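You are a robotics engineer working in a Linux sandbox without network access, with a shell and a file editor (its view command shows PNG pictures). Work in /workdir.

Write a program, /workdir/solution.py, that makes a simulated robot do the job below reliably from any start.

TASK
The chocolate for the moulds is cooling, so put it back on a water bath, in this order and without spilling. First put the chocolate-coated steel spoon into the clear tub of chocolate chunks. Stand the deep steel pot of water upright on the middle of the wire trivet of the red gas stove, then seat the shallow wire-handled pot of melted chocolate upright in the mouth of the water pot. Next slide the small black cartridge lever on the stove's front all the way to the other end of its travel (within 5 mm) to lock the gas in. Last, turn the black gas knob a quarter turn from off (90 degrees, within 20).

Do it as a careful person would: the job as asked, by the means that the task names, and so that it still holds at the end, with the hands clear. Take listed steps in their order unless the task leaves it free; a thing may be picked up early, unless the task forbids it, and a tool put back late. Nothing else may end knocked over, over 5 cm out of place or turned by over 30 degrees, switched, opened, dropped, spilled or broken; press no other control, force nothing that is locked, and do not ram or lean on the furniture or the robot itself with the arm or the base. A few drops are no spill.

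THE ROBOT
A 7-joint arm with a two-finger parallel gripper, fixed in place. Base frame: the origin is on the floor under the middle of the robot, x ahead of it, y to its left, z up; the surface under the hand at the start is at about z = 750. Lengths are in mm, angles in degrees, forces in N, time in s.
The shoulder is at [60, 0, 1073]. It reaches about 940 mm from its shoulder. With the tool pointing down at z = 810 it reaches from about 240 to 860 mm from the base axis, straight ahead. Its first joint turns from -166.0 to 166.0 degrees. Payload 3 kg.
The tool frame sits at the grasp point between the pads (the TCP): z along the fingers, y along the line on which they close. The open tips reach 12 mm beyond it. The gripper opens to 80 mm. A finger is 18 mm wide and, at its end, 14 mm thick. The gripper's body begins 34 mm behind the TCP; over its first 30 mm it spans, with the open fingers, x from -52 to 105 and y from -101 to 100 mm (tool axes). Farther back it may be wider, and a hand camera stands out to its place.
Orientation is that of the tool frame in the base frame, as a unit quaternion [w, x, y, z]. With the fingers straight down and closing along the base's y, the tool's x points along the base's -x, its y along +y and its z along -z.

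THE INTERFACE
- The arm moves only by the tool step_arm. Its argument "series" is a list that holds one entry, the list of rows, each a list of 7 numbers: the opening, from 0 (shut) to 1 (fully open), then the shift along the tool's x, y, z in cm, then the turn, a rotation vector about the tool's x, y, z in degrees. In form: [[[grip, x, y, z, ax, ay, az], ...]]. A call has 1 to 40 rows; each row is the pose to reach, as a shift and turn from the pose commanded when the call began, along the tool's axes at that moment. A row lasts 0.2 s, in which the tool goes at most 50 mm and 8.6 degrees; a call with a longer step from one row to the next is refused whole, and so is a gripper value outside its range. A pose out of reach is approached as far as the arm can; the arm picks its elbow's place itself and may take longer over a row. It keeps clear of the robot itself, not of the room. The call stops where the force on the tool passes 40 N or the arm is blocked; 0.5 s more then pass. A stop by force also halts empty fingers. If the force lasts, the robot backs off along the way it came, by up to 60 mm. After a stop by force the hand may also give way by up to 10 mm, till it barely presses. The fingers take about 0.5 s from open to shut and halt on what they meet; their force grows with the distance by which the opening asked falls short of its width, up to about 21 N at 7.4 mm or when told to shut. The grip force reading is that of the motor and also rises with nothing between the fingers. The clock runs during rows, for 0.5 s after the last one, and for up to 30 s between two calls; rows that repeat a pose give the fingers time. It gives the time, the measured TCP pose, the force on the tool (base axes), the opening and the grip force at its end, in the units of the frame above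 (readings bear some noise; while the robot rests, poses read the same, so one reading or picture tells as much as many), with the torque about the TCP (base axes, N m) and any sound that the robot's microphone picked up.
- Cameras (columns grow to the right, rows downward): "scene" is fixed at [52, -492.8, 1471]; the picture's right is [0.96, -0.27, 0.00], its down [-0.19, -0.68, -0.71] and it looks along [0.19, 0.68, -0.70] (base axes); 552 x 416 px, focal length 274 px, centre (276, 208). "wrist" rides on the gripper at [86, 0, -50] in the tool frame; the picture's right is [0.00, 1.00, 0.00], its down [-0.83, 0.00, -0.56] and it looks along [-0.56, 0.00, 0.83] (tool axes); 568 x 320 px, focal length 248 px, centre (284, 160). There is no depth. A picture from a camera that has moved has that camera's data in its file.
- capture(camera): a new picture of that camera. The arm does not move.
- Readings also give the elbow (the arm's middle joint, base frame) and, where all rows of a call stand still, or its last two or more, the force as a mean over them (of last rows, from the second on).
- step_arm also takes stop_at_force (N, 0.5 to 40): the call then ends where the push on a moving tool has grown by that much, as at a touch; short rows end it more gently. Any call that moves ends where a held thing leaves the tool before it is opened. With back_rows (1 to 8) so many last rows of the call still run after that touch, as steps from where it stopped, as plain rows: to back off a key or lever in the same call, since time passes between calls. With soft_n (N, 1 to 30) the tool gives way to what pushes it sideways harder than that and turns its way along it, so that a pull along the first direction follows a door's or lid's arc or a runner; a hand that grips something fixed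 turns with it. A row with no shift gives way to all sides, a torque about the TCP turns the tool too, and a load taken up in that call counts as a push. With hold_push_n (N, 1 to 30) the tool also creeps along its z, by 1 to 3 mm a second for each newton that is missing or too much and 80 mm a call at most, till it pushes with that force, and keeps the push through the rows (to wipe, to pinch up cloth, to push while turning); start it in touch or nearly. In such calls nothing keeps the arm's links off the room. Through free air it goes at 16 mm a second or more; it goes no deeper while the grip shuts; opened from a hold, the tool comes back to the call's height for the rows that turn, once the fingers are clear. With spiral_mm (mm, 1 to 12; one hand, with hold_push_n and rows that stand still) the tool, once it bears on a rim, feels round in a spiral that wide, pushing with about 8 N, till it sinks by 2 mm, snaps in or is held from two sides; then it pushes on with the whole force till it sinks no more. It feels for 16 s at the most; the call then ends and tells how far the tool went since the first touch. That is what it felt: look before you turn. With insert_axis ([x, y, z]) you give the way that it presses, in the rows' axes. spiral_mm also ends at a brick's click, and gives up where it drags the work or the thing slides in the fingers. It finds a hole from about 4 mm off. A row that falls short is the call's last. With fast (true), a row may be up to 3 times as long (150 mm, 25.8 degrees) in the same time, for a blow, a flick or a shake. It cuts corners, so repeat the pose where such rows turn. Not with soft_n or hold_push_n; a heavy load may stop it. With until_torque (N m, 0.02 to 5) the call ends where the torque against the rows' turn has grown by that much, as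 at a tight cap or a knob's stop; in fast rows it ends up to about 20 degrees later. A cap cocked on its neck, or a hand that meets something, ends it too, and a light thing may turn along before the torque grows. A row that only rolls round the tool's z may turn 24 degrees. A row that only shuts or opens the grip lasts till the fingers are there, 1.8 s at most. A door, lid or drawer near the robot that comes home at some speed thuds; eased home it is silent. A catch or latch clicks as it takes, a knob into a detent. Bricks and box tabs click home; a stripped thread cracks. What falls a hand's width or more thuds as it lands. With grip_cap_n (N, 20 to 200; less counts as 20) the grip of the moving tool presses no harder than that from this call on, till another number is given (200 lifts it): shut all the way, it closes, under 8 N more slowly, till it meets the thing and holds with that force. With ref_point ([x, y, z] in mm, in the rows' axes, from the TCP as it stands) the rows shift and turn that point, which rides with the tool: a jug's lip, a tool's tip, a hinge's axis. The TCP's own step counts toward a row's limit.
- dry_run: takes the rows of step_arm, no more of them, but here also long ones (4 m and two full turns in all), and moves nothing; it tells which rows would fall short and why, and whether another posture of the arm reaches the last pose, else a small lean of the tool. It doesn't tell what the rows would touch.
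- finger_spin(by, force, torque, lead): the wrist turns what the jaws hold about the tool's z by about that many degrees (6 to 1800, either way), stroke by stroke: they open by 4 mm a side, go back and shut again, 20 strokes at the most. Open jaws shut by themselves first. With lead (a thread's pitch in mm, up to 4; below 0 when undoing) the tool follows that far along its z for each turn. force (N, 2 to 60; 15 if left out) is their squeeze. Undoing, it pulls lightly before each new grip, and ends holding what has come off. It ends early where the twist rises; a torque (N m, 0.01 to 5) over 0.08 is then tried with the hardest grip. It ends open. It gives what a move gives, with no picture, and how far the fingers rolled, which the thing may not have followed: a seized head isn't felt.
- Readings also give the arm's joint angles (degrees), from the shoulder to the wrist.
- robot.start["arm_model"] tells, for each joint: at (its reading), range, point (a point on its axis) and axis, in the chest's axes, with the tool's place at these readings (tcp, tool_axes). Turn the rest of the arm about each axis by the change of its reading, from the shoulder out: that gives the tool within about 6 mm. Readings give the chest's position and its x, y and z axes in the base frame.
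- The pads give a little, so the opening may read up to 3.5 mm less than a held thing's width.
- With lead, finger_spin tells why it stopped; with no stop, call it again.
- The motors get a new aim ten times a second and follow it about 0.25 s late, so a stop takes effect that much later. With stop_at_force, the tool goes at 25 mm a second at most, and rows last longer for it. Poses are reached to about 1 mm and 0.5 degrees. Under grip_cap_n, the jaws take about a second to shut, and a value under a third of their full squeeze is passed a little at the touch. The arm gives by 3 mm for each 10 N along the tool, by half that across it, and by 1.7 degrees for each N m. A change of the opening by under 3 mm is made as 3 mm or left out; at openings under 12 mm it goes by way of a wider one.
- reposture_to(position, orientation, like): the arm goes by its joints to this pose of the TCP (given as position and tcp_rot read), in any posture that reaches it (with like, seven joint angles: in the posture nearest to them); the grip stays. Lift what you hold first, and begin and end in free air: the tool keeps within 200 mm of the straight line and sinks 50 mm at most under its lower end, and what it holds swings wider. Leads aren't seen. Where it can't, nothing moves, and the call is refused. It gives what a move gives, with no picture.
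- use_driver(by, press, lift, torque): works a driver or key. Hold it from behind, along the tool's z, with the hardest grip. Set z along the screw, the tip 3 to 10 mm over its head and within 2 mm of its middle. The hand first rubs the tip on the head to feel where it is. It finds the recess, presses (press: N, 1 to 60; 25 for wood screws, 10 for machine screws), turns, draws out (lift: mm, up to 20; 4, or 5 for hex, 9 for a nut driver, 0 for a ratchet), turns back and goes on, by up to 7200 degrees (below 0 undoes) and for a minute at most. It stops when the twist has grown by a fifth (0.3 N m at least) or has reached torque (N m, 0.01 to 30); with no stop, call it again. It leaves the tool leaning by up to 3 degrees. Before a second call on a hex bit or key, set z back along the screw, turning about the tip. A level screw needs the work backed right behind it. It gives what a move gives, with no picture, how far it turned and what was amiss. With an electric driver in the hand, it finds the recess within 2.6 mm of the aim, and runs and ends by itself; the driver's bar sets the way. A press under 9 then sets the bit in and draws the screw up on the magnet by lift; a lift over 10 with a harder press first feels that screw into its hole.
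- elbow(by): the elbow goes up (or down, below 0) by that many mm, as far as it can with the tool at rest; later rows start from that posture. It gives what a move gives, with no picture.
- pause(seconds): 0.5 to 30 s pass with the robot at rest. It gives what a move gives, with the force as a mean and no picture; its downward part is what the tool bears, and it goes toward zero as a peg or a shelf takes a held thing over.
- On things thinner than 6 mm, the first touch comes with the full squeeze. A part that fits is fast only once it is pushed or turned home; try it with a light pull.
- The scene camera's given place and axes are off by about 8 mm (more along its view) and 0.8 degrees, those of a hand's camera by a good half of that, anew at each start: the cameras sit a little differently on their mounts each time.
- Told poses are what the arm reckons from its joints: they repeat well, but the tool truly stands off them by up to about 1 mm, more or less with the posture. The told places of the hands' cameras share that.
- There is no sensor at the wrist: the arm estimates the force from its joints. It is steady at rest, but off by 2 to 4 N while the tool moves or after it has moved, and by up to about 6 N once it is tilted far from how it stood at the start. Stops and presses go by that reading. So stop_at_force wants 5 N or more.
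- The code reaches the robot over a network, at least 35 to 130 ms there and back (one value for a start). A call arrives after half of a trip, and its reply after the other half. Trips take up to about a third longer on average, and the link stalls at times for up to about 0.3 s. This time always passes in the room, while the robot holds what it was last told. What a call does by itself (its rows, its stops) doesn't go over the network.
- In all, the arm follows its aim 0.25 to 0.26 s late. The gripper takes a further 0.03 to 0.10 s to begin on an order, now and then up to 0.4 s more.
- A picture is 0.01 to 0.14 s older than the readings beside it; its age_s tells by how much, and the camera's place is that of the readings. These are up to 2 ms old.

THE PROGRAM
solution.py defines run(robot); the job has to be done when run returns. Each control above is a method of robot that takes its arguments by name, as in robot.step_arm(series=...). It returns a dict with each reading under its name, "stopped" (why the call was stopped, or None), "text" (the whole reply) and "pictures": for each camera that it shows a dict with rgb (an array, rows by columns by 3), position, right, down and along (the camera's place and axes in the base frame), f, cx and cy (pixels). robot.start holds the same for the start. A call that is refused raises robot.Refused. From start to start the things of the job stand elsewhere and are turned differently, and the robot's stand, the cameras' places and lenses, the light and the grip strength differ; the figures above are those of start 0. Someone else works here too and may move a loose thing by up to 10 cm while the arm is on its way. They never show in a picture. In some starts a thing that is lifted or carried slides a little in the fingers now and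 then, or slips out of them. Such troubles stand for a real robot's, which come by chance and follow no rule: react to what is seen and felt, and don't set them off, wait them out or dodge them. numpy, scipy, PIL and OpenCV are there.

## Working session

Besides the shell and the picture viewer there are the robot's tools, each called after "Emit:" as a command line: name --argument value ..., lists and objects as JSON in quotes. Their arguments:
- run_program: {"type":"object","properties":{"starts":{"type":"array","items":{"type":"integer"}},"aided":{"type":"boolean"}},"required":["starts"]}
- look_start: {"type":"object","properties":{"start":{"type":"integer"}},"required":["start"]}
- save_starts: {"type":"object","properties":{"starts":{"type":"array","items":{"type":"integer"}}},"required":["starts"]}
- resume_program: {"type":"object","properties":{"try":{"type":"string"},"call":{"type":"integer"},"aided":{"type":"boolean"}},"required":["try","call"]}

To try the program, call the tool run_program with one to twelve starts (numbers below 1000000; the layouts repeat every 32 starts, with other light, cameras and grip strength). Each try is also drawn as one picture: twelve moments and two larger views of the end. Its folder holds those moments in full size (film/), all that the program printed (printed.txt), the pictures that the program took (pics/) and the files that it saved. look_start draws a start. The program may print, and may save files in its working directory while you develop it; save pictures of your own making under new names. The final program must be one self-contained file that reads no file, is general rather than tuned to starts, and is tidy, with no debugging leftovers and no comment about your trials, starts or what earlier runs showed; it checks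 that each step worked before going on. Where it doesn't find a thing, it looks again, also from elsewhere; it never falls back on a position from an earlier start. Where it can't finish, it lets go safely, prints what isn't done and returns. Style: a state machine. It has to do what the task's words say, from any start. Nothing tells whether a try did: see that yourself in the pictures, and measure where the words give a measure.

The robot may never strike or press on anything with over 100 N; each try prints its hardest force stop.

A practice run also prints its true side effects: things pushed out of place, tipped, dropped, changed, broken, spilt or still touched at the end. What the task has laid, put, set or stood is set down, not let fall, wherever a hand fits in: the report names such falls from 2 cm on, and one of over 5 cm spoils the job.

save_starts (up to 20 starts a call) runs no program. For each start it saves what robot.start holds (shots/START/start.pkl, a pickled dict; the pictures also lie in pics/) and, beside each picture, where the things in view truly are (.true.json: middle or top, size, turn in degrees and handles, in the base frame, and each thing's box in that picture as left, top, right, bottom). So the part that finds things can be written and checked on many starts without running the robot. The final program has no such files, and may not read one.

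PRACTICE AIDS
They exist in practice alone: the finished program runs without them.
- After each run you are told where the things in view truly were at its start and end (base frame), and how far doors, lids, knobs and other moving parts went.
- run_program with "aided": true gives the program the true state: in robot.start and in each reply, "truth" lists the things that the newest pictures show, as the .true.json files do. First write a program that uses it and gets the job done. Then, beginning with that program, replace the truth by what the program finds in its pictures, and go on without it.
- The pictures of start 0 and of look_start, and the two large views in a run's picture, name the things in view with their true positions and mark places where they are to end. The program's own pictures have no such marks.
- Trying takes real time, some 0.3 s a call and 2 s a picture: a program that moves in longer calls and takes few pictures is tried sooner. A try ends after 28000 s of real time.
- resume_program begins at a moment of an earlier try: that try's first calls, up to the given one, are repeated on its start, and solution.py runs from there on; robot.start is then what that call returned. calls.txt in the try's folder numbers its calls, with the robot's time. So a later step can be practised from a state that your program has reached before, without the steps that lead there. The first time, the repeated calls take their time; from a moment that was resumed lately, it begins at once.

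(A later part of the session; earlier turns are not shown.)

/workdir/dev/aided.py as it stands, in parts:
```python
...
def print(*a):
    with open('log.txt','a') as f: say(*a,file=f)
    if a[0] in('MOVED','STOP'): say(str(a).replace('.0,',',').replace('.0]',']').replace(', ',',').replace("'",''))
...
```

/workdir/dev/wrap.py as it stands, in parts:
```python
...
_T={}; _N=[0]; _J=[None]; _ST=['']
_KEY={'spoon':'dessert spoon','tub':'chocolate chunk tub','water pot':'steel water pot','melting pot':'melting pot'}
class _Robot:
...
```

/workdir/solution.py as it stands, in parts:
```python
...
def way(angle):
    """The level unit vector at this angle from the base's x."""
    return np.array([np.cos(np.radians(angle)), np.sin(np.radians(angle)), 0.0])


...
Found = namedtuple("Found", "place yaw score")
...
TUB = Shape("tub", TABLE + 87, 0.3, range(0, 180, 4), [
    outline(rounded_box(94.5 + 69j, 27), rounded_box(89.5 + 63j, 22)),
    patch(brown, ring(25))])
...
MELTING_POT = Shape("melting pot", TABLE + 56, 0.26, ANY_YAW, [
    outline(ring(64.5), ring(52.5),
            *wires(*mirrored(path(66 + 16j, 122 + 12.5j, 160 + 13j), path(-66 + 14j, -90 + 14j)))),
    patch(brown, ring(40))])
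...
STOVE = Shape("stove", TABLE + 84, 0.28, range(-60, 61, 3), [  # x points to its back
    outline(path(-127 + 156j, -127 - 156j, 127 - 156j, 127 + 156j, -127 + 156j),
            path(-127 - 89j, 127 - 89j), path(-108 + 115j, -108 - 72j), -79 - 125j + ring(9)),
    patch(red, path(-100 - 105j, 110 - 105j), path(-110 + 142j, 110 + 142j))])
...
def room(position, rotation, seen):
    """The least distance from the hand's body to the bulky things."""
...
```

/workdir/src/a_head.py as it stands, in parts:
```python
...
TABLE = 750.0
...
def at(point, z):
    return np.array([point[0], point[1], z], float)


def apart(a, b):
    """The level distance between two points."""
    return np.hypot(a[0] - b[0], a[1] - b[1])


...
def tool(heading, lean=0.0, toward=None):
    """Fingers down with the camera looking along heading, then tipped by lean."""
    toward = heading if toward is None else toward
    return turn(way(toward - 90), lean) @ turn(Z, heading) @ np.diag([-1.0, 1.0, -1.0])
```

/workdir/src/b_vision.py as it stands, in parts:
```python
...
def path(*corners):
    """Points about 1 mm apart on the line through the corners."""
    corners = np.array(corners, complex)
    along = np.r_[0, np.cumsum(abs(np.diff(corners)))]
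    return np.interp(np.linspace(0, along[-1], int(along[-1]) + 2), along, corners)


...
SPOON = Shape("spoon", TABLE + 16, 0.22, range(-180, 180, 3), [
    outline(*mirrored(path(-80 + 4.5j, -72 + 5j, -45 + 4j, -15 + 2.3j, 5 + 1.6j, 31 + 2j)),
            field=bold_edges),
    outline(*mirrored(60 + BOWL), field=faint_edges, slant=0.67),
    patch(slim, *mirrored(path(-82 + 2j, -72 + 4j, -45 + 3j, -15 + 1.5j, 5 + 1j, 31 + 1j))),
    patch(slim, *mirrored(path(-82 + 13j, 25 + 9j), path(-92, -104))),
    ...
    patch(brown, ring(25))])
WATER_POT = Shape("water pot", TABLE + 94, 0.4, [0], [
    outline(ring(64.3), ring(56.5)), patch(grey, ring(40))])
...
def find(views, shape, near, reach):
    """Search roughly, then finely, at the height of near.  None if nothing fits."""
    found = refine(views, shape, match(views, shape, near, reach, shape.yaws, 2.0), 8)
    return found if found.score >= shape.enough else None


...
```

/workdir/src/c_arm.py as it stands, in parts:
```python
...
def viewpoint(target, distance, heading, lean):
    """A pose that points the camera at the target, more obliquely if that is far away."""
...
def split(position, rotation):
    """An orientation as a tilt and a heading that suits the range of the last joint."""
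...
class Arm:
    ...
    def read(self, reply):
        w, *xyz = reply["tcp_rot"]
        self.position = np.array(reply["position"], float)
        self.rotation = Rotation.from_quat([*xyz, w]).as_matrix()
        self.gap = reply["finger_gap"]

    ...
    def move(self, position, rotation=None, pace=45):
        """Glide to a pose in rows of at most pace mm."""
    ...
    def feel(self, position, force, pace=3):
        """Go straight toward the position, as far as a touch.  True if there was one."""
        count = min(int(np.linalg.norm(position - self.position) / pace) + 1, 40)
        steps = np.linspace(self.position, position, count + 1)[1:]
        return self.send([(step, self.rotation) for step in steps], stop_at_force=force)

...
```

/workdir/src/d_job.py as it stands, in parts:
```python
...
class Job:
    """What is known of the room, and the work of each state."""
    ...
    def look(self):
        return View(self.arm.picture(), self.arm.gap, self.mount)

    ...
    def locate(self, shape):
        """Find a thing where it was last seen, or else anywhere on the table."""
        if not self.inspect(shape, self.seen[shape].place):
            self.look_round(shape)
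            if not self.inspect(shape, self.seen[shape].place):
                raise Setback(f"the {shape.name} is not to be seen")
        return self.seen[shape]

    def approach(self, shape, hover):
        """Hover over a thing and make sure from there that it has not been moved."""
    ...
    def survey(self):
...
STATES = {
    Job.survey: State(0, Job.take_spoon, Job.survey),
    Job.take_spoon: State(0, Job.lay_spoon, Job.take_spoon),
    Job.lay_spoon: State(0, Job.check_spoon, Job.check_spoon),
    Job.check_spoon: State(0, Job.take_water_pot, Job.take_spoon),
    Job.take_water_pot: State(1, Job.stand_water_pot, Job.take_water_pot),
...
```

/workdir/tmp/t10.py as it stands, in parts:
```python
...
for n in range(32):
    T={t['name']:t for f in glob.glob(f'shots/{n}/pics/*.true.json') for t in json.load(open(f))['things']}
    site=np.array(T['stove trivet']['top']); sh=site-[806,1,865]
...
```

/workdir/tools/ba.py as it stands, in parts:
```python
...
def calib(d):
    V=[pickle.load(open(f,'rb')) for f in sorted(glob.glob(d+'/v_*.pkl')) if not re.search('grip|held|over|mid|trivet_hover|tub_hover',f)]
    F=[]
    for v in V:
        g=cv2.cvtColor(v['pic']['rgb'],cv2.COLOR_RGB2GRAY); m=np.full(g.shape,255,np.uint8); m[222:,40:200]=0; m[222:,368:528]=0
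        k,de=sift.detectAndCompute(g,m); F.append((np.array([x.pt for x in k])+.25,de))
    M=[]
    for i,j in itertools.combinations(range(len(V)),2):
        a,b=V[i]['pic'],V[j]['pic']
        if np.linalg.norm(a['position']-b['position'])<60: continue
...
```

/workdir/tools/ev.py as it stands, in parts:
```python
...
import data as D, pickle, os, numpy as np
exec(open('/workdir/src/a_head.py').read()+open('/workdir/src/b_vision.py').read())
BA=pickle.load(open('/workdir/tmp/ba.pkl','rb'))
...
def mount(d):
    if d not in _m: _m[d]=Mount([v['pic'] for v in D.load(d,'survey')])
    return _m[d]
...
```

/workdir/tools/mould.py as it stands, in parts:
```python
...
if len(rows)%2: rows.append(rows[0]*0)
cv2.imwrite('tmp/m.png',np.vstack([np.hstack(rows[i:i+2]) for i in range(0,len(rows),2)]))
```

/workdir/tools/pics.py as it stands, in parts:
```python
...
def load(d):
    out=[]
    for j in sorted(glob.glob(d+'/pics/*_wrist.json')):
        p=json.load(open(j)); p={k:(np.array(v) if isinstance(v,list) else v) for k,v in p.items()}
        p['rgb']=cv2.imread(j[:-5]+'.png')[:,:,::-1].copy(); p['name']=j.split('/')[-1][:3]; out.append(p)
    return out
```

View /workdir/start0/pics/000_scene.png

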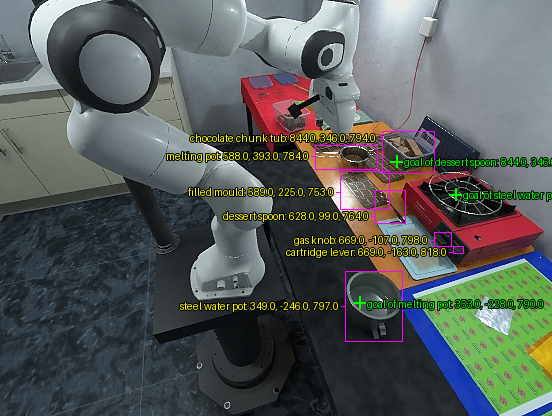

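```bash
cd /workdir && cat > tools/replay.py <<'EOF'
"""Replay the recorded wrist pictures of unaided runs through the program, with an ideal arm."""
import sys,glob,pickle,os,io,contextlib; sys.path[:0]=['.','tools']
import numpy as np, solution as S, pics, cv2
from multiprocessing import Pool
def mounts(d,P):
    f=d+'/mount.pkl'
    if not os.path.exists(f):
        m=M0(P[1:6]); pickle.dump(m.__dict__,open(f,'wb'))
    m=M0.__new__(M0); m.__dict__=pickle.load(open(f,'rb')); return m
M0=S.Mount; FIND=S.find; REF=S.refine; MATCH=S.match
class End(Exception): pass
def replay(d,hook):
    P=pics.load(d); m=mounts(d,P); it=iter(P[1:]); st=['']
    class A(S.Arm):
        def __init__(s): s.position=np.array([350.,0,1150]); s.rotation=S.tool(0); s.gap=s.opening=80
        def send(s,poses,**g):
            s.position,s.rotation=poses[-1]
            s.gap=s.opening if s.opening>0 else {'spoon':3.,'water':5.,'melti':35.}.get(st[0].split('_',1)[-1][:5],0)
            return bool(g) and st[0][:4] in('stan','seat')
        def unwind(s): pass
        def picture(s):
            try: return next(it)
            except StopIteration: raise End
    S.Mount=lambda p:m
    job=S.Job.__new__(S.Job); job.arm=A(); job.mount=None; job.seen={}; job.grasp=None; job.rounds=0; job.tub_view=None
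    out=[]
    def find(views,shape,near,reach):
        r=FIND(views,shape,near,reach); out.append((st[0],hook('find',views,shape,near,r,job))); return r
    def refine(views,shape,guess,reach):
        r=REF(views,shape,guess,reach)
        if reach==45: out.append((st[0],hook('approach',views,shape,guess.place,r,job)))
        return r
    def match(views,shape,origin,reach,*a):
        r=MATCH(views,shape,origin,reach,*a)
        if shape in(S.PANEL,S.HELD_RIM,S.STRAP) or reach>600: out.append((st[0],hook('match',views,shape,origin,r,job)))
        return r
    S.find,S.refine,S.match=find,refine,match
    state=S.Job.survey
    try:
        while state:
            st[0]=state.__name__; state(job); state=S.STATES[state].on_success
    except (S.Setback,End) as e: out.append((st[0],'STOP '+str(e)))
    return [o for o in out if o[1] is not None]
def dirs(): return sum((sorted(glob.glob('runs/'+a+'*')) for a in sys.argv[1:]),[])
def hook(kind,views,shape,near,r,job):
    if kind=='match': return (kind,shape.name,r.score)
    if kind=='find': r=REF(views,shape,MATCH(views,shape,near,130,shape.yaws,2.0),8)
    zs=[REF(views,shape,r._replace(place=r.place+dz*S.Z),6).score for dz in(-4,4)]
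    fp=None
    if kind=='find' and shape is not S.WATER_POT and S.apart(near,job.seen[S.WATER_POT].place)>250:
        o=S.at(near,S.ON_TRIVET if shape is S.TRIVET else S.WATER_POT.height)
        g=MATCH(views,S.WATER_POT,o,130,[0],2.0)
        fp=[REF(views,S.WATER_POT,g._replace(place=g.place+dz*S.Z),8).score for dz in(0,-4,4)]
    return (kind,shape.name,r.score,max(r.score,*zs),fp)
def one(d): return d,replay(d,hook)
if __name__=='__main__':
    cv2.setNumThreads(1)
    with Pool(os.cpu_count()) as p: R=p.map(one,dirs())
    T={}
    for d,out in R:
        rim={}
        for st,o in out:
            if isinstance(o,str): print(d,st,o); continue
            if o[1]=="melting pot's rim": rim[st]=max(rim.get(st,0),o[2]); continue
            T.setdefault((st,)+o[:2],[]).append((d[-4:],)+o[2:])
        for st,v in rim.items(): T.setdefault((st,'match','rim'),[]).append((d[-4:],v))
    for k,v in T.items():
        s=sorted(v,key=lambda x:x[1]); t=f"{' '.join(k):48s} n{len(v):3d} low {s[0][1]:.2f}({s[0][0]}) {s[min(1,len(s)-1)][1]:.2f} med {s[len(s)//2][1]:.2f}"
        if len(v[0])>2:
            t+=f" | 3 heights low {min(x[2] for x in v):.2f}"
            f=[x[3] for x in v if x[3]]
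            if f: t+=f" | false water pot {max(x[0] for x in f):.2f} {max(max(x) for x in f):.2f}"
        print(t)
EOF
nproc; time python3 tools/replay.py 029 030
```

```text
2
runs/029_start4505 seat_melting_pot STOP the melting pot hangs askew in the fingers
runs/030_start5515 take_water_pot STOP the trivet is not to be seen
runs/030_start6222 seat_melting_pot STOP the melting pot hangs askew in the fingers
runs/030_start6323 take_water_pot STOP the water pot is not to be seen
survey match stove                               n 24 low 0.40(6323) 0.42 med 0.47
survey match trivet                              n 24 low 0.36(4202) 0.37 med 0.41
survey match tub                                 n 24 low 0.49(5414) 0.49 med 0.55
survey match spoon                               n 24 low 0.28(5313) 0.28 med 0.33
survey match melting pot                         n 24 low 0.34(6323) 0.34 med 0.37
survey match water pot                           n 24 low 0.43(6323) 0.45 med 0.50
survey find stove                                n 24 low 0.40(6323) 0.43 med 0.57 | 3 heights low 0.45 | false water pot 0.24 0.27
survey find tub                                  n 24 low 0.43(6121) 0.46 med 0.64 | 3 heights low 0.46 | false water pot 0.14 0.14
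take_spoon find spoon                            n 24 low 0.32(4303) 0.33 med 0.35 | 3 heights low 0.33 | false water pot 0.18 0.18
take_spoon approach spoon                        n 24 low 0.36(6222) 0.36 med 0.39 | 3 heights low 0.36
lay_spoon approach tub                           n 24 low 0.41(6323) 0.44 med 0.51 | 3 heights low 0.44
take_water_pot find trivet                       n 27 low 0.03(5515) 0.03 med 0.51 | 3 heights low 0.03 | false water pot 0.23 0.25
take_water_pot find water pot                    n 26 low 0.32(6323) 0.32 med 0.56 | 3 heights low 0.43
take_water_pot match water pot's handle          n 22 low 0.16(5010) 0.17 med 0.33
take_water_pot approach water pot                n 22 low 0.53(5616) 0.54 med 0.61 | 3 heights low 0.53
check_water_pot find water pot                   n 23 low 0.40(6121) 0.42 med 0.59 | 3 heights low 0.52
check_water_pot match water pot's handle         n 22 low 0.13(5919) 0.13 med 0.27
take_melting_pot find melting pot                n 22 low 0.43(6121) 0.50 med 0.51 | 3 heights low 0.46 | false water pot 0.12 0.13
take_melting_pot approach melting pot            n 22 low 0.48(4505) 0.52 med 0.54 | 3 heights low 0.48
spot_melting_pot find melting pot                n 20 low 0.37(4202) 0.38 med 0.41 | 3 heights low 0.37
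lock_cartridge match control panel               n 40 low 0.52(4404) 0.53 med 0.65
turn_knob match control panel                    n 40 low 0.52(4404) 0.54 med 0.67
seat_melting_pot match rim                       n 22 low 0.00(4505) 0.00 med 0.65
take_water_pot match trivet                      n  1 low 0.54(5515) 0.54 med 0.54
take_water_pot match water pot                   n  1 low 0.42(6323) 0.42 med 0.42
real	5m41.253s
user	10m39.562s
sys	0m7.665s
```

```bash
cd /workdir && for r in 031 032 033 034 035 036 037 038 039 040 041; do for d in runs/${r}_*; do [ -d $d ] || continue; echo "$d: $(tail -n 2 $d/printed.txt | cut -c1-260)"; done; done; ls runs | tail -5
```

```text
runs/031_start4000: 
runs/032_start4404:     raise Setback(f"a move was stopped: {reply['stopped']}")
<run_path>.Setback: a move was stopped: stopped in row 2: the force on the tool passed its limit at 46 N (the readings are from after the stop); the commanded pose is now the measured one
runs/033_start4000: (-20, -12, 0, 28) False gap 1.8 ([0.0, 0.0, 764.0], -89.0, 1) ([-2.0, 1.0, 770.0], -90.0, 63) ([-2.0, 1.0, 801.0], -90.0, 63)
runs/033_start4101: (-20, -18, 2, 28) True gap 0.0 ([0.0, 0.0, 764.0], -89.0, 2) ([1.0, 0.0, 764.0], -88.0, 4) ([1.0, 0.0, 764.0], -88.0, 4)
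runs/033_start4404: (0, -10, 3, 28) True gap 0.0 ([0.0, 0.0, 764.0], -89.0, 1) ([1.0, 0.0, 764.0], -88.0, 5) ([1.0, 0.0, 764.0], -88.0, 5)
runs/033_start4606: (0, -16, 3, 28) True gap 0.0 ([0.0, 0.0, 764.0], -89.0, 2) ([1.0, 0.0, 764.0], -88.0, 4) ([1.0, 0.0, 764.0], -88.0, 4)
runs/033_start5010: (-10, -14, 4, 28) True gap 0.0 ([0.0, 0.0, 764.0], -88.0, 6) ([1.0, -2.0, 764.0], -89.0, 3) ([1.0, -2.0, 764.0], -89.0, 2)
runs/033_start5111: (-20, -8, 6, 28) True gap 0.0 ([0.0, 0.0, 764.0], -89.0, 1) ([1.0, 0.0, 764.0], -88.0, 5) ([1.0, 0.0, 764.0], -88.0, 5)
runs/034_start4000: (4, 0, 0, 28, 0, 8) False gap 3.9 16.4 2.7 ([0.0, 0.0, 764.0], -89.0, 1) ([-2.0, 0.0, 767.0], -87.0, 33) ([-3.0, 0.0, 797.0], -86.0, 59)
runs/034_start4101: (4, 0, 0, 24, 0, 8) False gap 2.4 21.2 2.4 ([0.0, 0.0, 764.0], -89.0, 1) ([-5.0, 0.0, 768.0], -85.0, 66) ([-5.0, 0.0, 797.0], -85.0, 66)
runs/034_start4404: (4, 0, 0, 28, 0, 4) False gap 4.5 22.1 4.5 ([0.0, 0.0, 764.0], -89.0, 1) ([0.0, 0.0, 765.0], -88.0, 18) ([-1.0, 0.0, 793.0], -88.0, 20)
runs/034_start4606: (4, -6, 2, 24, 2, 8) False gap 2.4 20.7 2.4 ([0.0, 0.0, 764.0], -89.0, 1) ([-1.0, 1.0, 770.0], -92.0, 63) ([-4.0, 1.0, 798.0], -91.0, 65)
runs/034_start5010: (10, 0, 0, 24, 7, 8) False gap 4.2 20.5 4.2 ([0.0, 0.0, 764.0], -89.0, 1) ([2.0, 0.0, 765.0], -88.0, 15) ([3.0, 0.0, 794.0], -88.0, 18)
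runs/034_start5111: (-20, 0, 0, 28, 0, 4) False gap 1.9 19.7 1.9 ([0.0, 0.0, 764.0], -89.0, 1) ([-5.0, -1.0, 768.0], -80.0, 62) ([-6.0, 0.0, 798.0], -80.0, 62)
runs/035_start4000: lost 30 (array([650.,  98., 763.]), -63.0, 6)
runs/035_start4101:     raise Setback(f"a move was stopped: {reply['stopped']}")
<run_path>.Setback: a move was stopped: stopped in row 4: the held thing left the tool; the commanded pose is now the measured one
runs/035_start4404:     raise Setback(f"a move was stopped: {reply['stopped']}")
<run_path>.Setback: a move was stopped: stopped in row 3: the held thing left the tool; the commanded pose is now the measured one
034_start5010
034_start5111
035_start4000
035_start4101
035_start4404
```

```bash
cd /workdir && cat > tmp/t30.py <<'EOF'
import sys,glob,json,pickle; sys.path[:0]=['.','tools']
import numpy as np, solution as S
from solution import *
for n in (0,1,2,3,5,8,13,21):
    T={}
    for f in glob.glob(f'shots/{n}/pics/*.true.json'):
        d=json.load(open(f)); d=d if isinstance(d,list) else d.get('things',d)
        for t in d: T[t['name']]=t
    if n==0:
        for k,t in T.items(): print(k,{a:b for a,b in t.items() if a not in('name','box')})
    s=T['dessert spoon']; 
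    print(n,{k:(np.subtract(t['centre'],s['centre']).tolist(),t.get('yaw')) for k,t in T.items() if 'mould' in k or 'stove' in k or 'spoon' in k})
tr=np.array([628,99,764.]); far=Found(np.array([2000.,0,0]),0,0)
seen={STOVE:Found(at(tr+[182,-126,0],STOVE.height),-1.,1),TUB:far,WATER_POT:far,MELTING_POT:far}
p=at(tr,766)-2*way(91)
for along in (-20,-5,4,12,20):
    for dy in (0,15,25,35,45,55):
        row=[]
        for lean in (0,7,14,18,22,28):
            rot=tool(91+dy,lean,91+dy-90)
            row.append('%5.1f'%room(at(p+along*way(91),773),rot,seen))
        print(along,dy,*row)
EOF
python3 tmp/t30.py
```

```text
dessert spoon {'centre': [628.0, 99.0, 764.0], 'size': [175.0, 37.0, 16.0], 'yaw': -89.0, 'tilt': 1, 'foot_top_z': [755.0, 774.0]}
chocolate chunk tub {'centre': [844.0, 346.0, 794.0], 'size': [190.0, 138.0, 88.0], 'yaw': -84.0, 'tilt': 0, 'foot_top_z': [750.0, 838.0]}
steel water pot {'centre': [349.0, -246.0, 797.0], 'size': [117.0, 153.0, 94.0], 'yaw': 167.0, 'tilt': 0, 'foot_top_z': [750.0, 844.0]}
stove trivet {'top': [806.0, 1.0, 865.0], 'size': [130.0, 130.0], 'yaw': -90.0}
melting pot {'centre': [588.0, 393.0, 784.0], 'size': [131.0, 268.0, 69.0], 'yaw': -100.0, 'tilt': 0, 'foot_top_z': [750.0, 819.0]}
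water bath {'top': [353.0, -228.0, 790.0], 'size': [80.0, 80.0], 'yaw': -171.0}
cartridge lever {'centre': [669.0, -163.0, 818.0], 'handles': [[664.0, -163.0, 818.0]], 'moves': 'slides', 'axis': [0.0, 0.0, -1.0], 'now': 0.0, 'shut_open': [0.0, 34.0]}
gas knob {'centre': [669.0, -107.0, 798.0], 'handles': [[660.0, -107.0, 798.0]], 'moves': 'turns', 'axis': [1.0, -0.02, 0.0], 'pivot': [678.0, -107.0, 798.0], 'now': 0.0, 'shut_open': [0.0, 170.0]}
filled mould {'centre': [589.0, 225.0, 753.0], 'size': [107.0, 224.0, 7.0], 'yaw': 2.0, 'tilt': 0, 'foot_top_z': [750.0, 757.0]}Traceback (most recent call last):
  File "/workdir/tmp/t30.py", line 12, in <module>
    print(n,{k:(np.subtract(t['centre'],s['centre']).tolist(),t.get('yaw')) for k,t in T.items() if 'mould' in k or 'stove' in k or 'spoon' in k})
                            ~^^^^^^^^^^
KeyError: 'centre'
```

```bash
cd /workdir && sed -i "s/np.subtract(t\['centre'\],s\['centre'\])/np.subtract(t.get('centre') or t['top'],s['centre'])/; s/if n==0:/if n==-1:/" tmp/t30.py && python3 tmp/t30.py
```

```text
0 {'dessert spoon': ([0.0, 0.0, 0.0], -89.0), 'stove trivet': ([178.0, -98.0, 101.0], -90.0), 'filled mould': ([-39.0, 126.0, -11.0], 2.0)}
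1 {'dessert spoon': ([0.0, 0.0, 0.0], -89.0), 'stove trivet': ([178.0, -98.0, 101.0], -90.0)}
2 {'dessert spoon': ([0.0, 0.0, 0.0], -89.0), 'stove trivet': ([178.0, -98.0, 101.0], -90.0)}
3 {'dessert spoon': ([0.0, 0.0, 0.0], -89.0), 'stove trivet': ([178.0, -98.0, 101.0], -90.0)}
5 {'dessert spoon': ([0.0, 0.0, 0.0], -89.0), 'stove trivet': ([178.0, -98.0, 101.0], -90.0), 'filled mould': ([-39.0, 126.0, -11.0], 2.0)}
8 {'dessert spoon': ([0.0, 0.0, 0.0], -89.0), 'stove trivet': ([178.0, -98.0, 101.0], -90.0), 'filled mould': ([-39.0, 126.0, -11.0], 2.0)}
13 {'dessert spoon': ([0.0, 0.0, 0.0], -89.0), 'stove trivet': ([178.0, -98.0, 101.0], -90.0)}
21 {'dessert spoon': ([0.0, 0.0, 0.0], -89.0), 'stove trivet': ([178.0, -98.0, 101.0], -90.0), 'filled mould': ([-39.0, 126.0, -11.0], 2.0)}
-20 0 -27.0 -17.4  -8.4  -3.6   0.9   7.0
-20 15 -27.0 -17.4 -10.6  -6.4  -2.5   2.8
-20 25 -27.0 -17.7 -10.6  -6.4  -2.5   2.8
-20 35 -26.9 -17.4 -10.6  -9.5  -8.5  -4.2
-20 45 -17.1 -17.4 -10.3  -9.5  -9.0  -8.6
-20 55 -15.0 -12.3 -10.3  -9.5  -9.0  -8.6
-5 0 -27.0 -17.4  -8.4  -3.6   0.9   7.0
-5 15 -27.0 -17.4 -10.6  -6.4  -2.5   2.8
-5 25 -27.0 -17.4 -10.6  -6.4  -2.5   2.8
-5 35 -19.2 -17.4 -10.6  -9.5  -8.0  -3.6
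-5 45 -15.0 -12.3 -10.3  -9.5  -9.0  -8.6
-5 55 -15.0 -12.3 -10.3  -9.5  -9.0  -8.6
4 0 -27.0 -17.4  -8.4  -3.6   0.9   7.0
4 15 -27.0 -17.4 -10.6  -6.4  -2.5   2.8
4 25 -22.0 -17.4 -10.6  -6.4  -2.5   2.8
4 35 -15.0 -15.2 -10.6  -9.5  -7.7  -3.3
4 45 -15.0 -12.3 -10.3  -9.5  -9.0  -8.6
4 55 -15.0 -12.3 -10.3  -9.5  -9.0  -8.6
12 0 -27.0 -17.4  -8.4  -3.6   0.9   7.0
12 15 -27.0 -17.4 -10.5  -6.4  -2.5   2.9
12 25 -18.1 -16.5 -10.6  -6.4  -2.5   2.8
12 35 -15.0 -12.3 -10.4  -9.5  -7.4  -3.0
12 45 -15.0 -12.3 -10.3  -9.5  -9.0  -8.6
12 55 -15.0 -12.3 -10.3  -9.5  -9.0  -8.6
20 0 -27.0 -17.4  -8.4  -3.6   0.9   7.0
20 15 -21.2 -17.4 -10.2  -6.4  -2.5   3.2
20 25 -12.4 -12.3 -10.6  -6.4  -2.5   2.8
20 35 -15.0 -12.3 -10.3  -9.5  -7.1  -2.8
20 45 -15.0 -12.3 -10.3  -9.5  -9.0  -8.6
20 55 -15.0 -12.3 -10.3  -9.5  -9.0  -8.6
```

```bash
cd /workdir && cp -r src tmp/src_v2t && python3 - <<'EOF'
import re
def sub(f,a,b):
    s=open(f).read(); assert s.count(a)==1,(f,a,s.count(a)); open(f,'w').write(s.replace(a,b))
sub('src/b_vision.py','''    """Search roughly, then finely, at the height of near.  None if nothing fits."""
    found = refine(views, shape, match(views, shape, near, reach, shape.yaws, 2.0), 8)
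    return found if found.score >= shape.enough else None
''','''    """Search roughly, then finely.  None if nothing fits at about the height of near."""
    found = refine(views, shape, match(views, shape, near, reach, shape.yaws, 2.0), 8)
    fits = (refine(views, shape, found._replace(place=found.place + up * Z), 4) for up in (-4, 4))
    if found.score >= shape.enough or any(fit.score >= shape.enough for fit in fits):
        return found
    return None
''')
sub('src/a_head.py' if 'WATER_POT = ' in open('src/a_head.py').read() else 'src/b_vision.py','TABLE + 94, 0.4, [0]','TABLE + 94, 0.33, [0]')
EOF
cat > dev/e11.py <<'EOF'

def run(robot):
    job=Job(_Robot(robot)); _J[0]=job; _ST[0]='take'; arm=job.arm
    job.survey()
    tr=np.array(_T['dessert spoon']['centre'])
    sp=lambda:((np.array(_T['dessert spoon']['centre'])-at(tr,0)).tolist(),_T['dessert spoon']['yaw'],_T['dessert spoon']['tilt'])
    job.locate(SPOON)
    spoon = job.approach(SPOON, lambda spoon: viewpoint(spoon.place, 205, spoon.yaw, -16))
    rot=tool(spoon.yaw,LEAN,spoon.yaw-90); tip=12*-rot[2,2]+27*abs(rot[2,1])
    pos=at(spoon.place+ALONG*way(spoon.yaw)-3*rot[:,2],TABLE+1.2+tip)
    arm.opening=26
    arm.move(pos-65*rot[:,2],rot,25); t=arm.feel(pos,8); s0=sp()
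    arm.opening=0; p=arm.position
    r=arm.send([(p+h*Z,arm.rotation) for h in ROWS],grip_cap_n=20); s1=sp(); gap=arm.gap
    arm.move(pos+30*Z,pace=6); s2=sp(); arm.move(pos+170*Z,pace=18); s3=sp()
    print((spoon.place-tr).round(1).tolist(),spoon.yaw,t,r,'gap',gap,arm.gap,s0,s1,s2[2],s3[2])
    arm.move(*viewpoint(at(tr+[-20,80,0],756),260,60,-16)); job.look()
EOF
cat > tmp/par.py <<'EOF'

LEAN,ALONG,ROWS=28,4,[0,4,10,16]
EOF
./mk.sh src/*.py dev/wrap.py tmp/par.py dev/e11.py
```

```text
(no output)
```

Emit:
run_program --starts '[4000,4101,4202,4303,4404,4606]' --aided true

```text
start 4000: the program ran to its end; ended at 80 s after 37 calls; force stops 0; side effects: spoon is still touched; picture: runs/036_start4000/film.png
truly, at the start (base frame, mm): dessert spoon middle [628.0, 99.0, 764.0], turned -89.0 degrees; chocolate chunk tub middle [844.0, 346.0, 794.0], turned -84.0 degrees; steel water pot middle [349.0, -246.0, 797.0], turned 167.0 degrees; stove trivet top [806.0, 1.0, 865.0], turned -90.0 degrees; melting pot middle [588.0, 393.0, 784.0], turned -100.0 degrees; water bath top [353.0, -228.0, 790.0], turned -171.0 degrees; cartridge lever middle [669.0, -163.0, 818.0], slid to 0.0 (shut 0.0, open 34.0); gas knob middle [669.0, -107.0, 798.0], turned to 0.0 degrees (shut 0.0, open 170.0); filled mould middle [589.0, 225.0, 753.0], turned 2.0 degrees
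truly, at the end (base frame, mm): dessert spoon middle [597.0, 166.0, 924.0], turned -118.0 degrees; chocolate chunk tub middle [844.0, 346.0, 794.0], turned -84.0 degrees; steel water pot middle [349.0, -246.0, 797.0], turned 167.0 degrees; stove trivet top [806.0, 1.0, 865.0], turned -90.0 degrees; melting pot middle [588.0, 393.0, 784.0], turned -100.0 degrees; water bath top [353.0, -228.0, 790.0], turned -171.0 degrees; gas knob middle [669.0, -107.0, 798.0], turned to 0.0 degrees (shut 0.0, open 170.0); filled mould middle [589.0, 225.0, 753.0], turned 2.0 degrees; filled mould middle [727.0, 334.0, 753.0], turned 4.0 degrees; wire trivet middle [812.0, 9.0, 853.0], turned -90.0 degrees; chocolate slab middle [814.0, 352.0, 816.0], turned -85.0 degrees; portable gas stove middle [810.0, -27.0, 806.0], turned -91.0 degrees; chopping board middle [608.0, -75.0, 754.0], turned -93.0 degrees; chocolate slab middle [820.0, 344.0, 791.0], turned -85.0 degrees; long chocolate shard middle [864.0, 327.0, 822.0], turned -82.0 degrees; chocolate slab middle [848.0, 309.0, 766.0], turned -84.0 degrees
truly, parts that move: cartridge lever slides from 0 (shut) to 34 (open) mm: 0 at the start, 0 to 0 on the way, 0 at the end; gas knob turns from 0 (shut) to 170 (open) degrees: 0 at the start, 0 to 0 on the way, 0 at the end; cartridge cover turns from 0 (shut) to 100 (open) degrees: -0 at the start, -0 to -0 on the way, -0 at the end
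[0.0, -3.0, 2.0] 90.0 False False gap 4.5 4.5 ([0.0, 0.0, 764.0], -89.0, 1) ([0.0, 0.0, 781.0], -88.0, 20) 20 20

start 4101: the program ran to its end; ended at 75 s after 37 calls; force stops 0; side effects: spoon is still touched; picture: runs/036_start4101/film.png
truly, at the start (base frame, mm): dessert spoon middle [628.0, 99.0, 764.0], turned -89.0 degrees; chocolate chunk tub middle [844.0, 345.0, 794.0], turned -85.0 degrees; steel water pot middle [333.0, -244.0, 797.0], turned 149.0 degrees; stove trivet top [806.0, 1.0, 865.0], turned -90.0 degrees; melting pot middle [589.0, 392.0, 784.0], turned -100.0 degrees; water bath top [343.0, -228.0, 790.0], turned 171.0 degrees; cartridge lever middle [669.0, -163.0, 818.0], slid to 0.0 (shut 0.0, open 34.0); gas knob middle [669.0, -107.0, 798.0], turned to 0.0 degrees (shut 0.0, open 170.0)
truly, at the end (base frame, mm): dessert spoon middle [595.0, 166.0, 928.0], turned -117.0 degrees; chocolate chunk tub middle [844.0, 345.0, 794.0], turned -85.0 degrees; steel water pot middle [333.0, -244.0, 797.0], turned 149.0 degrees; stove trivet top [806.0, 1.0, 865.0], turned -90.0 degrees; melting pot middle [589.0, 392.0, 784.0], turned -100.0 degrees; water bath top [343.0, -228.0, 790.0], turned 171.0 degrees; cartridge lever middle [669.0, -163.0, 818.0], slid to 0.0 (shut 0.0, open 34.0); gas knob middle [669.0, -107.0, 798.0], turned to 0.0 degrees (shut 0.0, open 170.0); filled mould middle [589.0, 225.0, 753.0], turned 2.0 degrees; filled mould middle [727.0, 334.0, 753.0], turned 4.0 degrees; wire trivet middle [812.0, 9.0, 853.0], turned -90.0 degrees; chocolate slab middle [814.0, 351.0, 816.0], turned -85.0 degrees; portable gas stove middle [810.0, -28.0, 806.0], turned -91.0 degrees; chopping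 board middle [608.0, -75.0, 754.0], turned -93.0 degrees; chocolate slab middle [820.0, 344.0, 791.0], turned -85.0 degrees; long chocolate shard middle [864.0, 327.0, 822.0], turned -82.0 degrees
truly, parts that move: cartridge lever slides from 0 (shut) to 34 (open) mm: 0 at the start, 0 to 0 on the way, 0 at the end; gas knob turns from 0 (shut) to 170 (open) degrees: 0 at the start, 0 to 0 on the way, 0 at the end; cartridge cover turns from 0 (shut) to 100 (open) degrees: -0 at the start, -0 to -0 on the way, -0 at the end
[-2.0, -1.0, 2.0] 90.0 False False gap 2.6 2.6 ([0.0, 0.0, 764.0], -89.0, 1) ([-6.0, 1.0, 784.0], -87.0, 63) 63 63

start 4202: the program ran to its end; ended at 82 s after 37 calls; force stops 0; side effects: spoon is still touched; picture: runs/036_start4202/film.png
truly, at the start (base frame, mm): dessert spoon middle [678.0, -151.0, 764.0], turned -89.0 degrees; chocolate chunk tub middle [894.0, 95.0, 794.0], turned -85.0 degrees; steel water pot middle [303.0, -172.0, 797.0], turned -4.0 degrees; stove trivet top [856.0, -249.0, 865.0], turned -90.0 degrees; melting pot middle [639.0, 142.0, 784.0], turned -100.0 degrees; gas knob middle [719.0, -357.0, 798.0], turned to 0.0 degrees (shut 0.0, open 170.0)
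truly, at the end (base frame, mm): dessert spoon middle [646.0, -81.0, 927.0], turned -117.0 degrees; chocolate chunk tub middle [894.0, 95.0, 794.0], turned -85.0 degrees; steel water pot middle [303.0, -172.0, 797.0], turned -4.0 degrees; melting pot middle [639.0, 142.0, 784.0], turned -100.0 degrees; gas knob middle [719.0, -357.0, 798.0], turned to 0.0 degrees (shut 0.0, open 170.0); filled mould middle [639.0, -25.0, 753.0], turned 2.0 degrees; filled mould middle [777.0, 84.0, 753.0], turned 4.0 degrees; wire trivet middle [862.0, -241.0, 853.0], turned -90.0 degrees; chocolate slab middle [864.0, 101.0, 816.0], turned -85.0 degrees; portable gas stove middle [860.0, -278.0, 806.0], turned -91.0 degrees; chopping board middle [658.0, -325.0, 754.0], turned -93.0 degrees; chocolate slab middle [870.0, 94.0, 791.0], turned -85.0 degrees; long chocolate shard middle [914.0, 77.0, 822.0], turned -82.0 degrees; chocolate slab middle [898.0, 58.0, 766.0], turned -85.0 degrees; chocolate wedge middle [885.0, 145.0, 815.0], turned -85.0 degrees; chocolate slab middle [889.0, 129.0, 766.0], turned -85.0 degrees
truly, parts that move: gas knob turns from 0 (shut) to 170 (open) degrees: 0 at the start, 0 to 0 on the way, 0 at the end; cartridge lever slides from 0 (shut) to 34 (open) mm: 0 at the start, 0 to 0 on the way, 0 at the end; cartridge cover turns from 0 (shut) to 100 (open) degrees: -0 at the start, -0 to -0 on the way, -0 at the end
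[0.0, -3.0, 2.0] 92.0 False False gap 2.7 2.7 ([0.0, 0.0, 764.0], -89.0, 1) ([-4.0, 0.0, 782.0], -85.0, 60) 60 60

start 4303: the program ran to its end; ended at 79 s after 37 calls; force stops 0; side effects: spoon is still touched; picture: runs/036_start4303/film.png
truly, at the start (base frame, mm): dessert spoon middle [678.0, 49.0, 764.0], turned -89.0 degrees; chocolate chunk tub middle [894.0, 296.0, 794.0], turned -84.0 degrees; steel water pot middle [344.0, -136.0, 797.0], turned 85.0 degrees; stove trivet top [856.0, -49.0, 865.0], turned -90.0 degrees; melting pot middle [638.0, 343.0, 784.0], turned -100.0 degrees; water bath top [363.0, -138.0, 790.0], turned 107.0 degrees; cartridge lever middle [719.0, -213.0, 818.0], slid to 0.0 (shut 0.0, open 34.0); gas knob middle [719.0, -157.0, 798.0], turned to 0.0 degrees (shut 0.0, open 170.0)
truly, at the end (base frame, mm): dessert spoon middle [646.0, 116.0, 923.0], turned -118.0 degrees; chocolate chunk tub middle [894.0, 296.0, 794.0], turned -84.0 degrees; steel water pot middle [344.0, -136.0, 797.0], turned 85.0 degrees; melting pot middle [638.0, 343.0, 784.0], turned -100.0 degrees; water bath top [363.0, -138.0, 790.0], turned 107.0 degrees; gas knob middle [719.0, -157.0, 798.0], turned to 0.0 degrees (shut 0.0, open 170.0); filled mould middle [639.0, 175.0, 753.0], turned 2.0 degrees; filled mould middle [777.0, 284.0, 753.0], turned 4.0 degrees; wire trivet middle [862.0, -41.0, 853.0], turned -90.0 degrees; chocolate slab middle [864.0, 302.0, 816.0], turned -85.0 degrees; portable gas stove middle [860.0, -77.0, 806.0], turned -91.0 degrees; chopping board middle [658.0, -125.0, 754.0], turned -93.0 degrees; chocolate slab middle [870.0, 294.0, 791.0], turned -85.0 degrees; long chocolate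 shard middle [914.0, 277.0, 822.0], turned -82.0 degrees; chocolate slab middle [898.0, 259.0, 766.0], turned -84.0 degrees; chocolate wedge middle [885.0, 345.0, 815.0], turned -85.0 degrees
truly, parts that move: cartridge lever slides from 0 (shut) to 34 (open) mm: 0 at the start, 0 to 0 on the way, 0 at the end; gas knob turns from 0 (shut) to 170 (open) degrees: 0 at the start, 0 to 0 on the way, 0 at the end; cartridge cover turns from 0 (shut) to 100 (open) degrees: -0 at the start, -0 to -0 on the way, -0 at the end
[-2.0, -1.0, 2.0] 90.0 False False gap 4.4 4.4 ([0.0, 0.0, 764.0], -89.0, 1) ([-2.0, 0.0, 780.0], -89.0, 20) 20 20

start 4404: the program ran to its end; ended at 81 s after 37 calls; force stops 0; side effects: spoon is still touched; picture: runs/036_start4404/film.png
truly, at the start (base frame, mm): dessert spoon middle [628.0, 99.0, 764.0], turned -89.0 degrees; chocolate chunk tub middle [844.0, 345.0, 794.0], turned -85.0 degrees; steel water pot middle [295.0, -179.0, 797.0], turned 163.0 degrees; stove trivet top [806.0, 1.0, 865.0], turned -90.0 degrees; melting pot middle [589.0, 392.0, 784.0], turned -100.0 degrees; water bath top [300.0, -161.0, 790.0], turned -175.0 degrees; cartridge lever middle [669.0, -163.0, 818.0], slid to 0.0 (shut 0.0, open 34.0); gas knob middle [669.0, -107.0, 798.0], turned to 0.0 degrees (shut 0.0, open 170.0); chopping board middle [608.0, -75.0, 754.0], turned -93.0 degrees; wire trivet middle [812.0, 9.0, 853.0], turned -90.0 degrees; cartridge cover middle [817.0, -160.0, 832.0], turned to -0.0 degrees (shut 0.0, open 100.0); portable gas stove middle [810.0, -28.0, 806.0], turned -91.0 degrees; gas cartridge middle [824.0, -150.0, 802.0], turned -91.0 degrees; foil wrapper middle [668.0, -327.0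, 751.0], its own corners [[619.0, -319.0, 751.0], [647.0, -372.0, 751.0], [717.0, -335.0, 750.0], [689.0, -282.0, 751.0]], 100% lying open; foil wrapper middle [671.0, -333.0, 751.0], its own corners [[621.0, -337.0, 751.0], [660.0, -382.0, 751.0], [721.0, -330.0, 751.0], [681.0, -284.0, 751.0]], 100% lying open; foil wrapper middle [674.0, -335.0, 751.0], its own corners [[624.0, -333.0, 751.0], [658.0, -382.0, 751.0], [724.0, -338.0, 751.0], [690.0, -288.0, 751.0]], 100% lying open
truly, at the end (base frame, mm): dessert spoon middle [596.0, 166.0, 923.0], turned -119.0 degrees; chocolate chunk tub middle [844.0, 345.0, 794.0], turned -85.0 degrees; steel water pot middle [295.0, -179.0, 797.0], turned 163.0 degrees; stove trivet top [806.0, 1.0, 865.0], turned -90.0 degrees; melting pot middle [589.0, 392.0, 784.0], turned -100.0 degrees; water bath top [300.0, -161.0, 790.0], turned -175.0 degrees; gas knob middle [669.0, -107.0, 798.0], turned to 0.0 degrees (shut 0.0, open 170.0); filled mould middle [589.0, 225.0, 753.0], turned 2.0 degrees; filled mould middle [727.0, 334.0, 753.0], turned 4.0 degrees; wire trivet middle [812.0, 9.0, 853.0], turned -90.0 degrees; chocolate slab middle [814.0, 351.0, 816.0], turned -85.0 degrees; portable gas stove middle [810.0, -28.0, 806.0], turned -91.0 degrees; chopping board middle [608.0, -75.0, 754.0], turned -93.0 degrees; chocolate slab middle [820.0, 344.0, 791.0], turned -85.0 degrees; long chocolate shard middle [864.0, 327.0, 822.0], turned -82.0 degrees; chocolate slab middle [848.0, 308.0, 766.0], turned -85.0 degrees
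truly, parts that move: cartridge lever slides from 0 (shut) to 34 (open) mm: 0 at the start, 0 to 0 on the way, 0 at the end; gas knob turns from 0 (shut) to 170 (open) degrees: 0 at the start, 0 to 0 on the way, 0 at the end; cartridge cover turns from 0 (shut) to 100 (open) degrees: -0 at the start, -0 to -0 on the way, -0 at the end
[-2.0, -1.0, 2.0] 90.0 False False gap 4.5 4.5 ([0.0, 0.0, 764.0], -89.0, 1) ([-2.0, 0.0, 780.0], -89.0, 20) 20 20

start 4606: the program crashed; ended at 68 s after 31 calls; force stops 1, the hardest at 40 N; side effects: none; picture: runs/036_start4606/film.png
truly, at the start (base frame, mm): dessert spoon middle [628.0, 99.0, 764.0], turned -89.0 degrees; chocolate chunk tub middle [844.0, 345.0, 794.0], turned -85.0 degrees; steel water pot middle [429.0, 77.0, 797.0], turned -157.0 degrees; stove trivet top [806.0, 1.0, 865.0], turned -90.0 degrees; melting pot middle [589.0, 392.0, 784.0], turned -100.0 degrees; water bath top [422.0, 94.0, 790.0], turned -135.0 degrees; cartridge lever middle [669.0, -163.0, 818.0], slid to 0.0 (shut 0.0, open 34.0); gas knob middle [669.0, -107.0, 798.0], turned to 0.0 degrees (shut 0.0, open 170.0); filled mould middle [589.0, 225.0, 753.0], turned 2.0 degrees
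truly, at the end (base frame, mm): dessert spoon middle [628.0, 99.0, 764.0], turned -89.0 degrees; chocolate chunk tub middle [844.0, 345.0, 794.0], turned -85.0 degrees; steel water pot middle [428.0, 77.0, 797.0], turned -157.0 degrees; stove trivet top [806.0, 1.0, 865.0], turned -90.0 degrees; gas knob middle [669.0, -107.0, 798.0], turned to 0.0 degrees (shut 0.0, open 170.0); filled mould middle [589.0, 225.0, 753.0], turned 2.0 degrees; chopping board middle [608.0, -75.0, 754.0], turned -93.0 degrees; portable gas stove middle [810.0, -28.0, 806.0], turned -91.0 degrees; wire trivet middle [812.0, 9.0, 853.0], turned -90.0 degrees; filled mould middle [727.0, 334.0, 753.0], turned 4.0 degrees; chocolate slab middle [814.0, 351.0, 816.0], turned -85.0 degrees; chocolate slab middle [848.0, 308.0, 766.0], turned -85.0 degrees; chocolate slab middle [820.0, 344.0, 791.0], turned -85.0 degrees; cartridge cover middle [817.0, -160.0, 832.0], turned to -0.0 degrees (shut 0.0, open 100.0); long chocolate shard middle [864.0, 327.0, 822.0], turned -82.0 degrees; chocolate slab middle [866.0, 349.0, 791.0], turned -85.0 degrees
truly, parts that move: cartridge lever slides from 0 (shut) to 34 (open) mm: 0 at the start, 0 to 0 on the way, 0 at the end; gas knob turns from 0 (shut) to 170 (open) degrees: 0 at the start, 0 to 0 on the way, 0 at the end; cartridge cover turns from 0 (shut) to 100 (open) degrees: -0 at the start, -0 to -0 on the way, -0 at the end
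Traceback (most recent call last):
  File "solution.py", line 989, in run
    arm.move(pos-65*rot[:,2],rot,25); t=arm.feel(pos,8); s0=sp()
    ~~~~~~~~^^^^^^^^^^^^^^^^^^^^^^^^
  File "solution.py", line 450, in move
    self.glide(position, rotation, pace)
    ~~~~~~~~~~^^^^^^^^^^^^^^^^^^^^^^^^^^
  File "solution.py", line 465, in glide
    self.send([(start + share * (position - start),
    ~~~~~~~~~^^^^^^^^^^^^^^^^^^^^^^^^^^^^^^^^^^^^^^
  File "solution.py", line 443, in send
    raise Setback(f"a move was stopped: {reply['stopped']}")
<run_path>.Setback: a move was stopped: stopped in row 11: the force on the tool passed its limit at 40 N (the readings are from after the stop); the commanded pose is now the measured one
```

```bash
cd /workdir && grep -h MOVED runs/*/log.txt | sort | uniq | head -30; grep -l MOVED runs/*/log.txt | wc -l; ls runs/*/log.txt | wc -l; cat > tools/mould2.py <<'EOF'
import sys,glob,pickle; import numpy as np, cv2
ims=[]
for d in sum((sorted(glob.glob('runs/'+a+'_*')) for a in sys.argv[1:]),[]):
    f=sorted(glob.glob(d+'/v_*.pkl'))[-1]; v=pickle.load(open(f,'rb')); p=v['pic']; T=v['T']
    k=np.array(T['gas knob']['centre']); mx,my=k[0]-80,k[1]+332
    g=np.mgrid[-75:75,-130:130].transpose(1,2,0)*1.
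    pts=np.dstack([mx-g[...,0],my-g[...,1],np.full(g.shape[:2],756.)])
    c=(pts-p['position'])@np.array([p['right'],p['down'],p['along']]).T
    px=(c[...,:2]/c[...,2:]*p['f']+[p['cx'],p['cy']]).astype(np.float32)
    im=cv2.remap(np.ascontiguousarray(p['rgb'][:,:,::-1]),px[...,0],px[...,1],cv2.INTER_LINEAR); cv2.putText(im,d[5:8]+' '+d[-4:],(2,12),0,.45,(0,255,255)); ims.append(im)
while len(ims)%4: ims.append(ims[0]*0)
cv2.imwrite('tmp/m.png',np.vstack([np.hstack(ims[i:i+4]) for i in range(0,len(ims),4)]))
EOF
python3 tools/mould2.py 036
```

```text
MOVED dessert spoon [610,90,771] -46.0 -> [610,90,796] -46.0
MOVED dessert spoon [610,90,796] -46.0 -> [611,89,771] -46.0
MOVED dessert spoon [612,95,769] -72.0 -> [613,96,794] -72.0
MOVED dessert spoon [613,95,791] -58.0 -> [614,95,768] -58.0
MOVED dessert spoon [613,96,794] -72.0 -> [613,96,770] -71.0
MOVED dessert spoon [615,98,768] -92.0 -> [615,98,797] -92.0
MOVED dessert spoon [615,98,797] -92.0 -> [615,98,828] -92.0
MOVED dessert spoon [615,98,798] -92.0 -> [623,100,780] -97.0
MOVED dessert spoon [615,98,828] -92.0 -> [615,98,798] -92.0
MOVED dessert spoon [617,100,795] -91.0 -> [617,101,827] -91.0
MOVED dessert spoon [617,101,827] -91.0 -> [618,100,796] -91.0
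MOVED dessert spoon [617,95,795] -84.0 -> [618,95,827] -84.0
MOVED dessert spoon [617,96,765] -60.0 -> [613,95,791] -58.0
MOVED dessert spoon [617,97,769] -82.0 -> [617,98,798] -81.0
MOVED dessert spoon [617,98,798] -81.0 -> [617,98,829] -81.0
MOVED dessert spoon [617,98,798] -81.0 -> [625,99,780] -90.0
MOVED dessert spoon [617,98,829] -81.0 -> [617,98,798] -81.0
MOVED dessert spoon [618,100,796] -91.0 -> [626,100,780] -90.0
MOVED dessert spoon [618,101,797] -83.0 -> [619,100,828] -83.0
MOVED dessert spoon [618,104,798] -83.0 -> [625,105,780] -90.0
MOVED dessert spoon [618,95,768] -84.0 -> [617,95,795] -84.0
MOVED dessert spoon [618,95,797] -84.0 -> [627,98,778] -90.0
MOVED dessert spoon [618,95,827] -84.0 -> [618,95,797] -84.0
MOVED dessert spoon [618,96,798] -80.0 -> [619,95,827] -80.0
MOVED dessert spoon [618,99,796] -93.0 -> [618,99,825] -93.0
MOVED dessert spoon [618,99,825] -93.0 -> [619,99,795] -93.0
MOVED dessert spoon [619,100,767] -92.0 -> [617,100,795] -91.0
MOVED dessert spoon [619,100,828] -83.0 -> [618,104,798] -83.0
MOVED dessert spoon [619,100,828] -93.0 -> [619,99,797] -93.0
MOVED dessert spoon [619,95,797] -80.0 -> [626,99,778] -91.0
16
60
```

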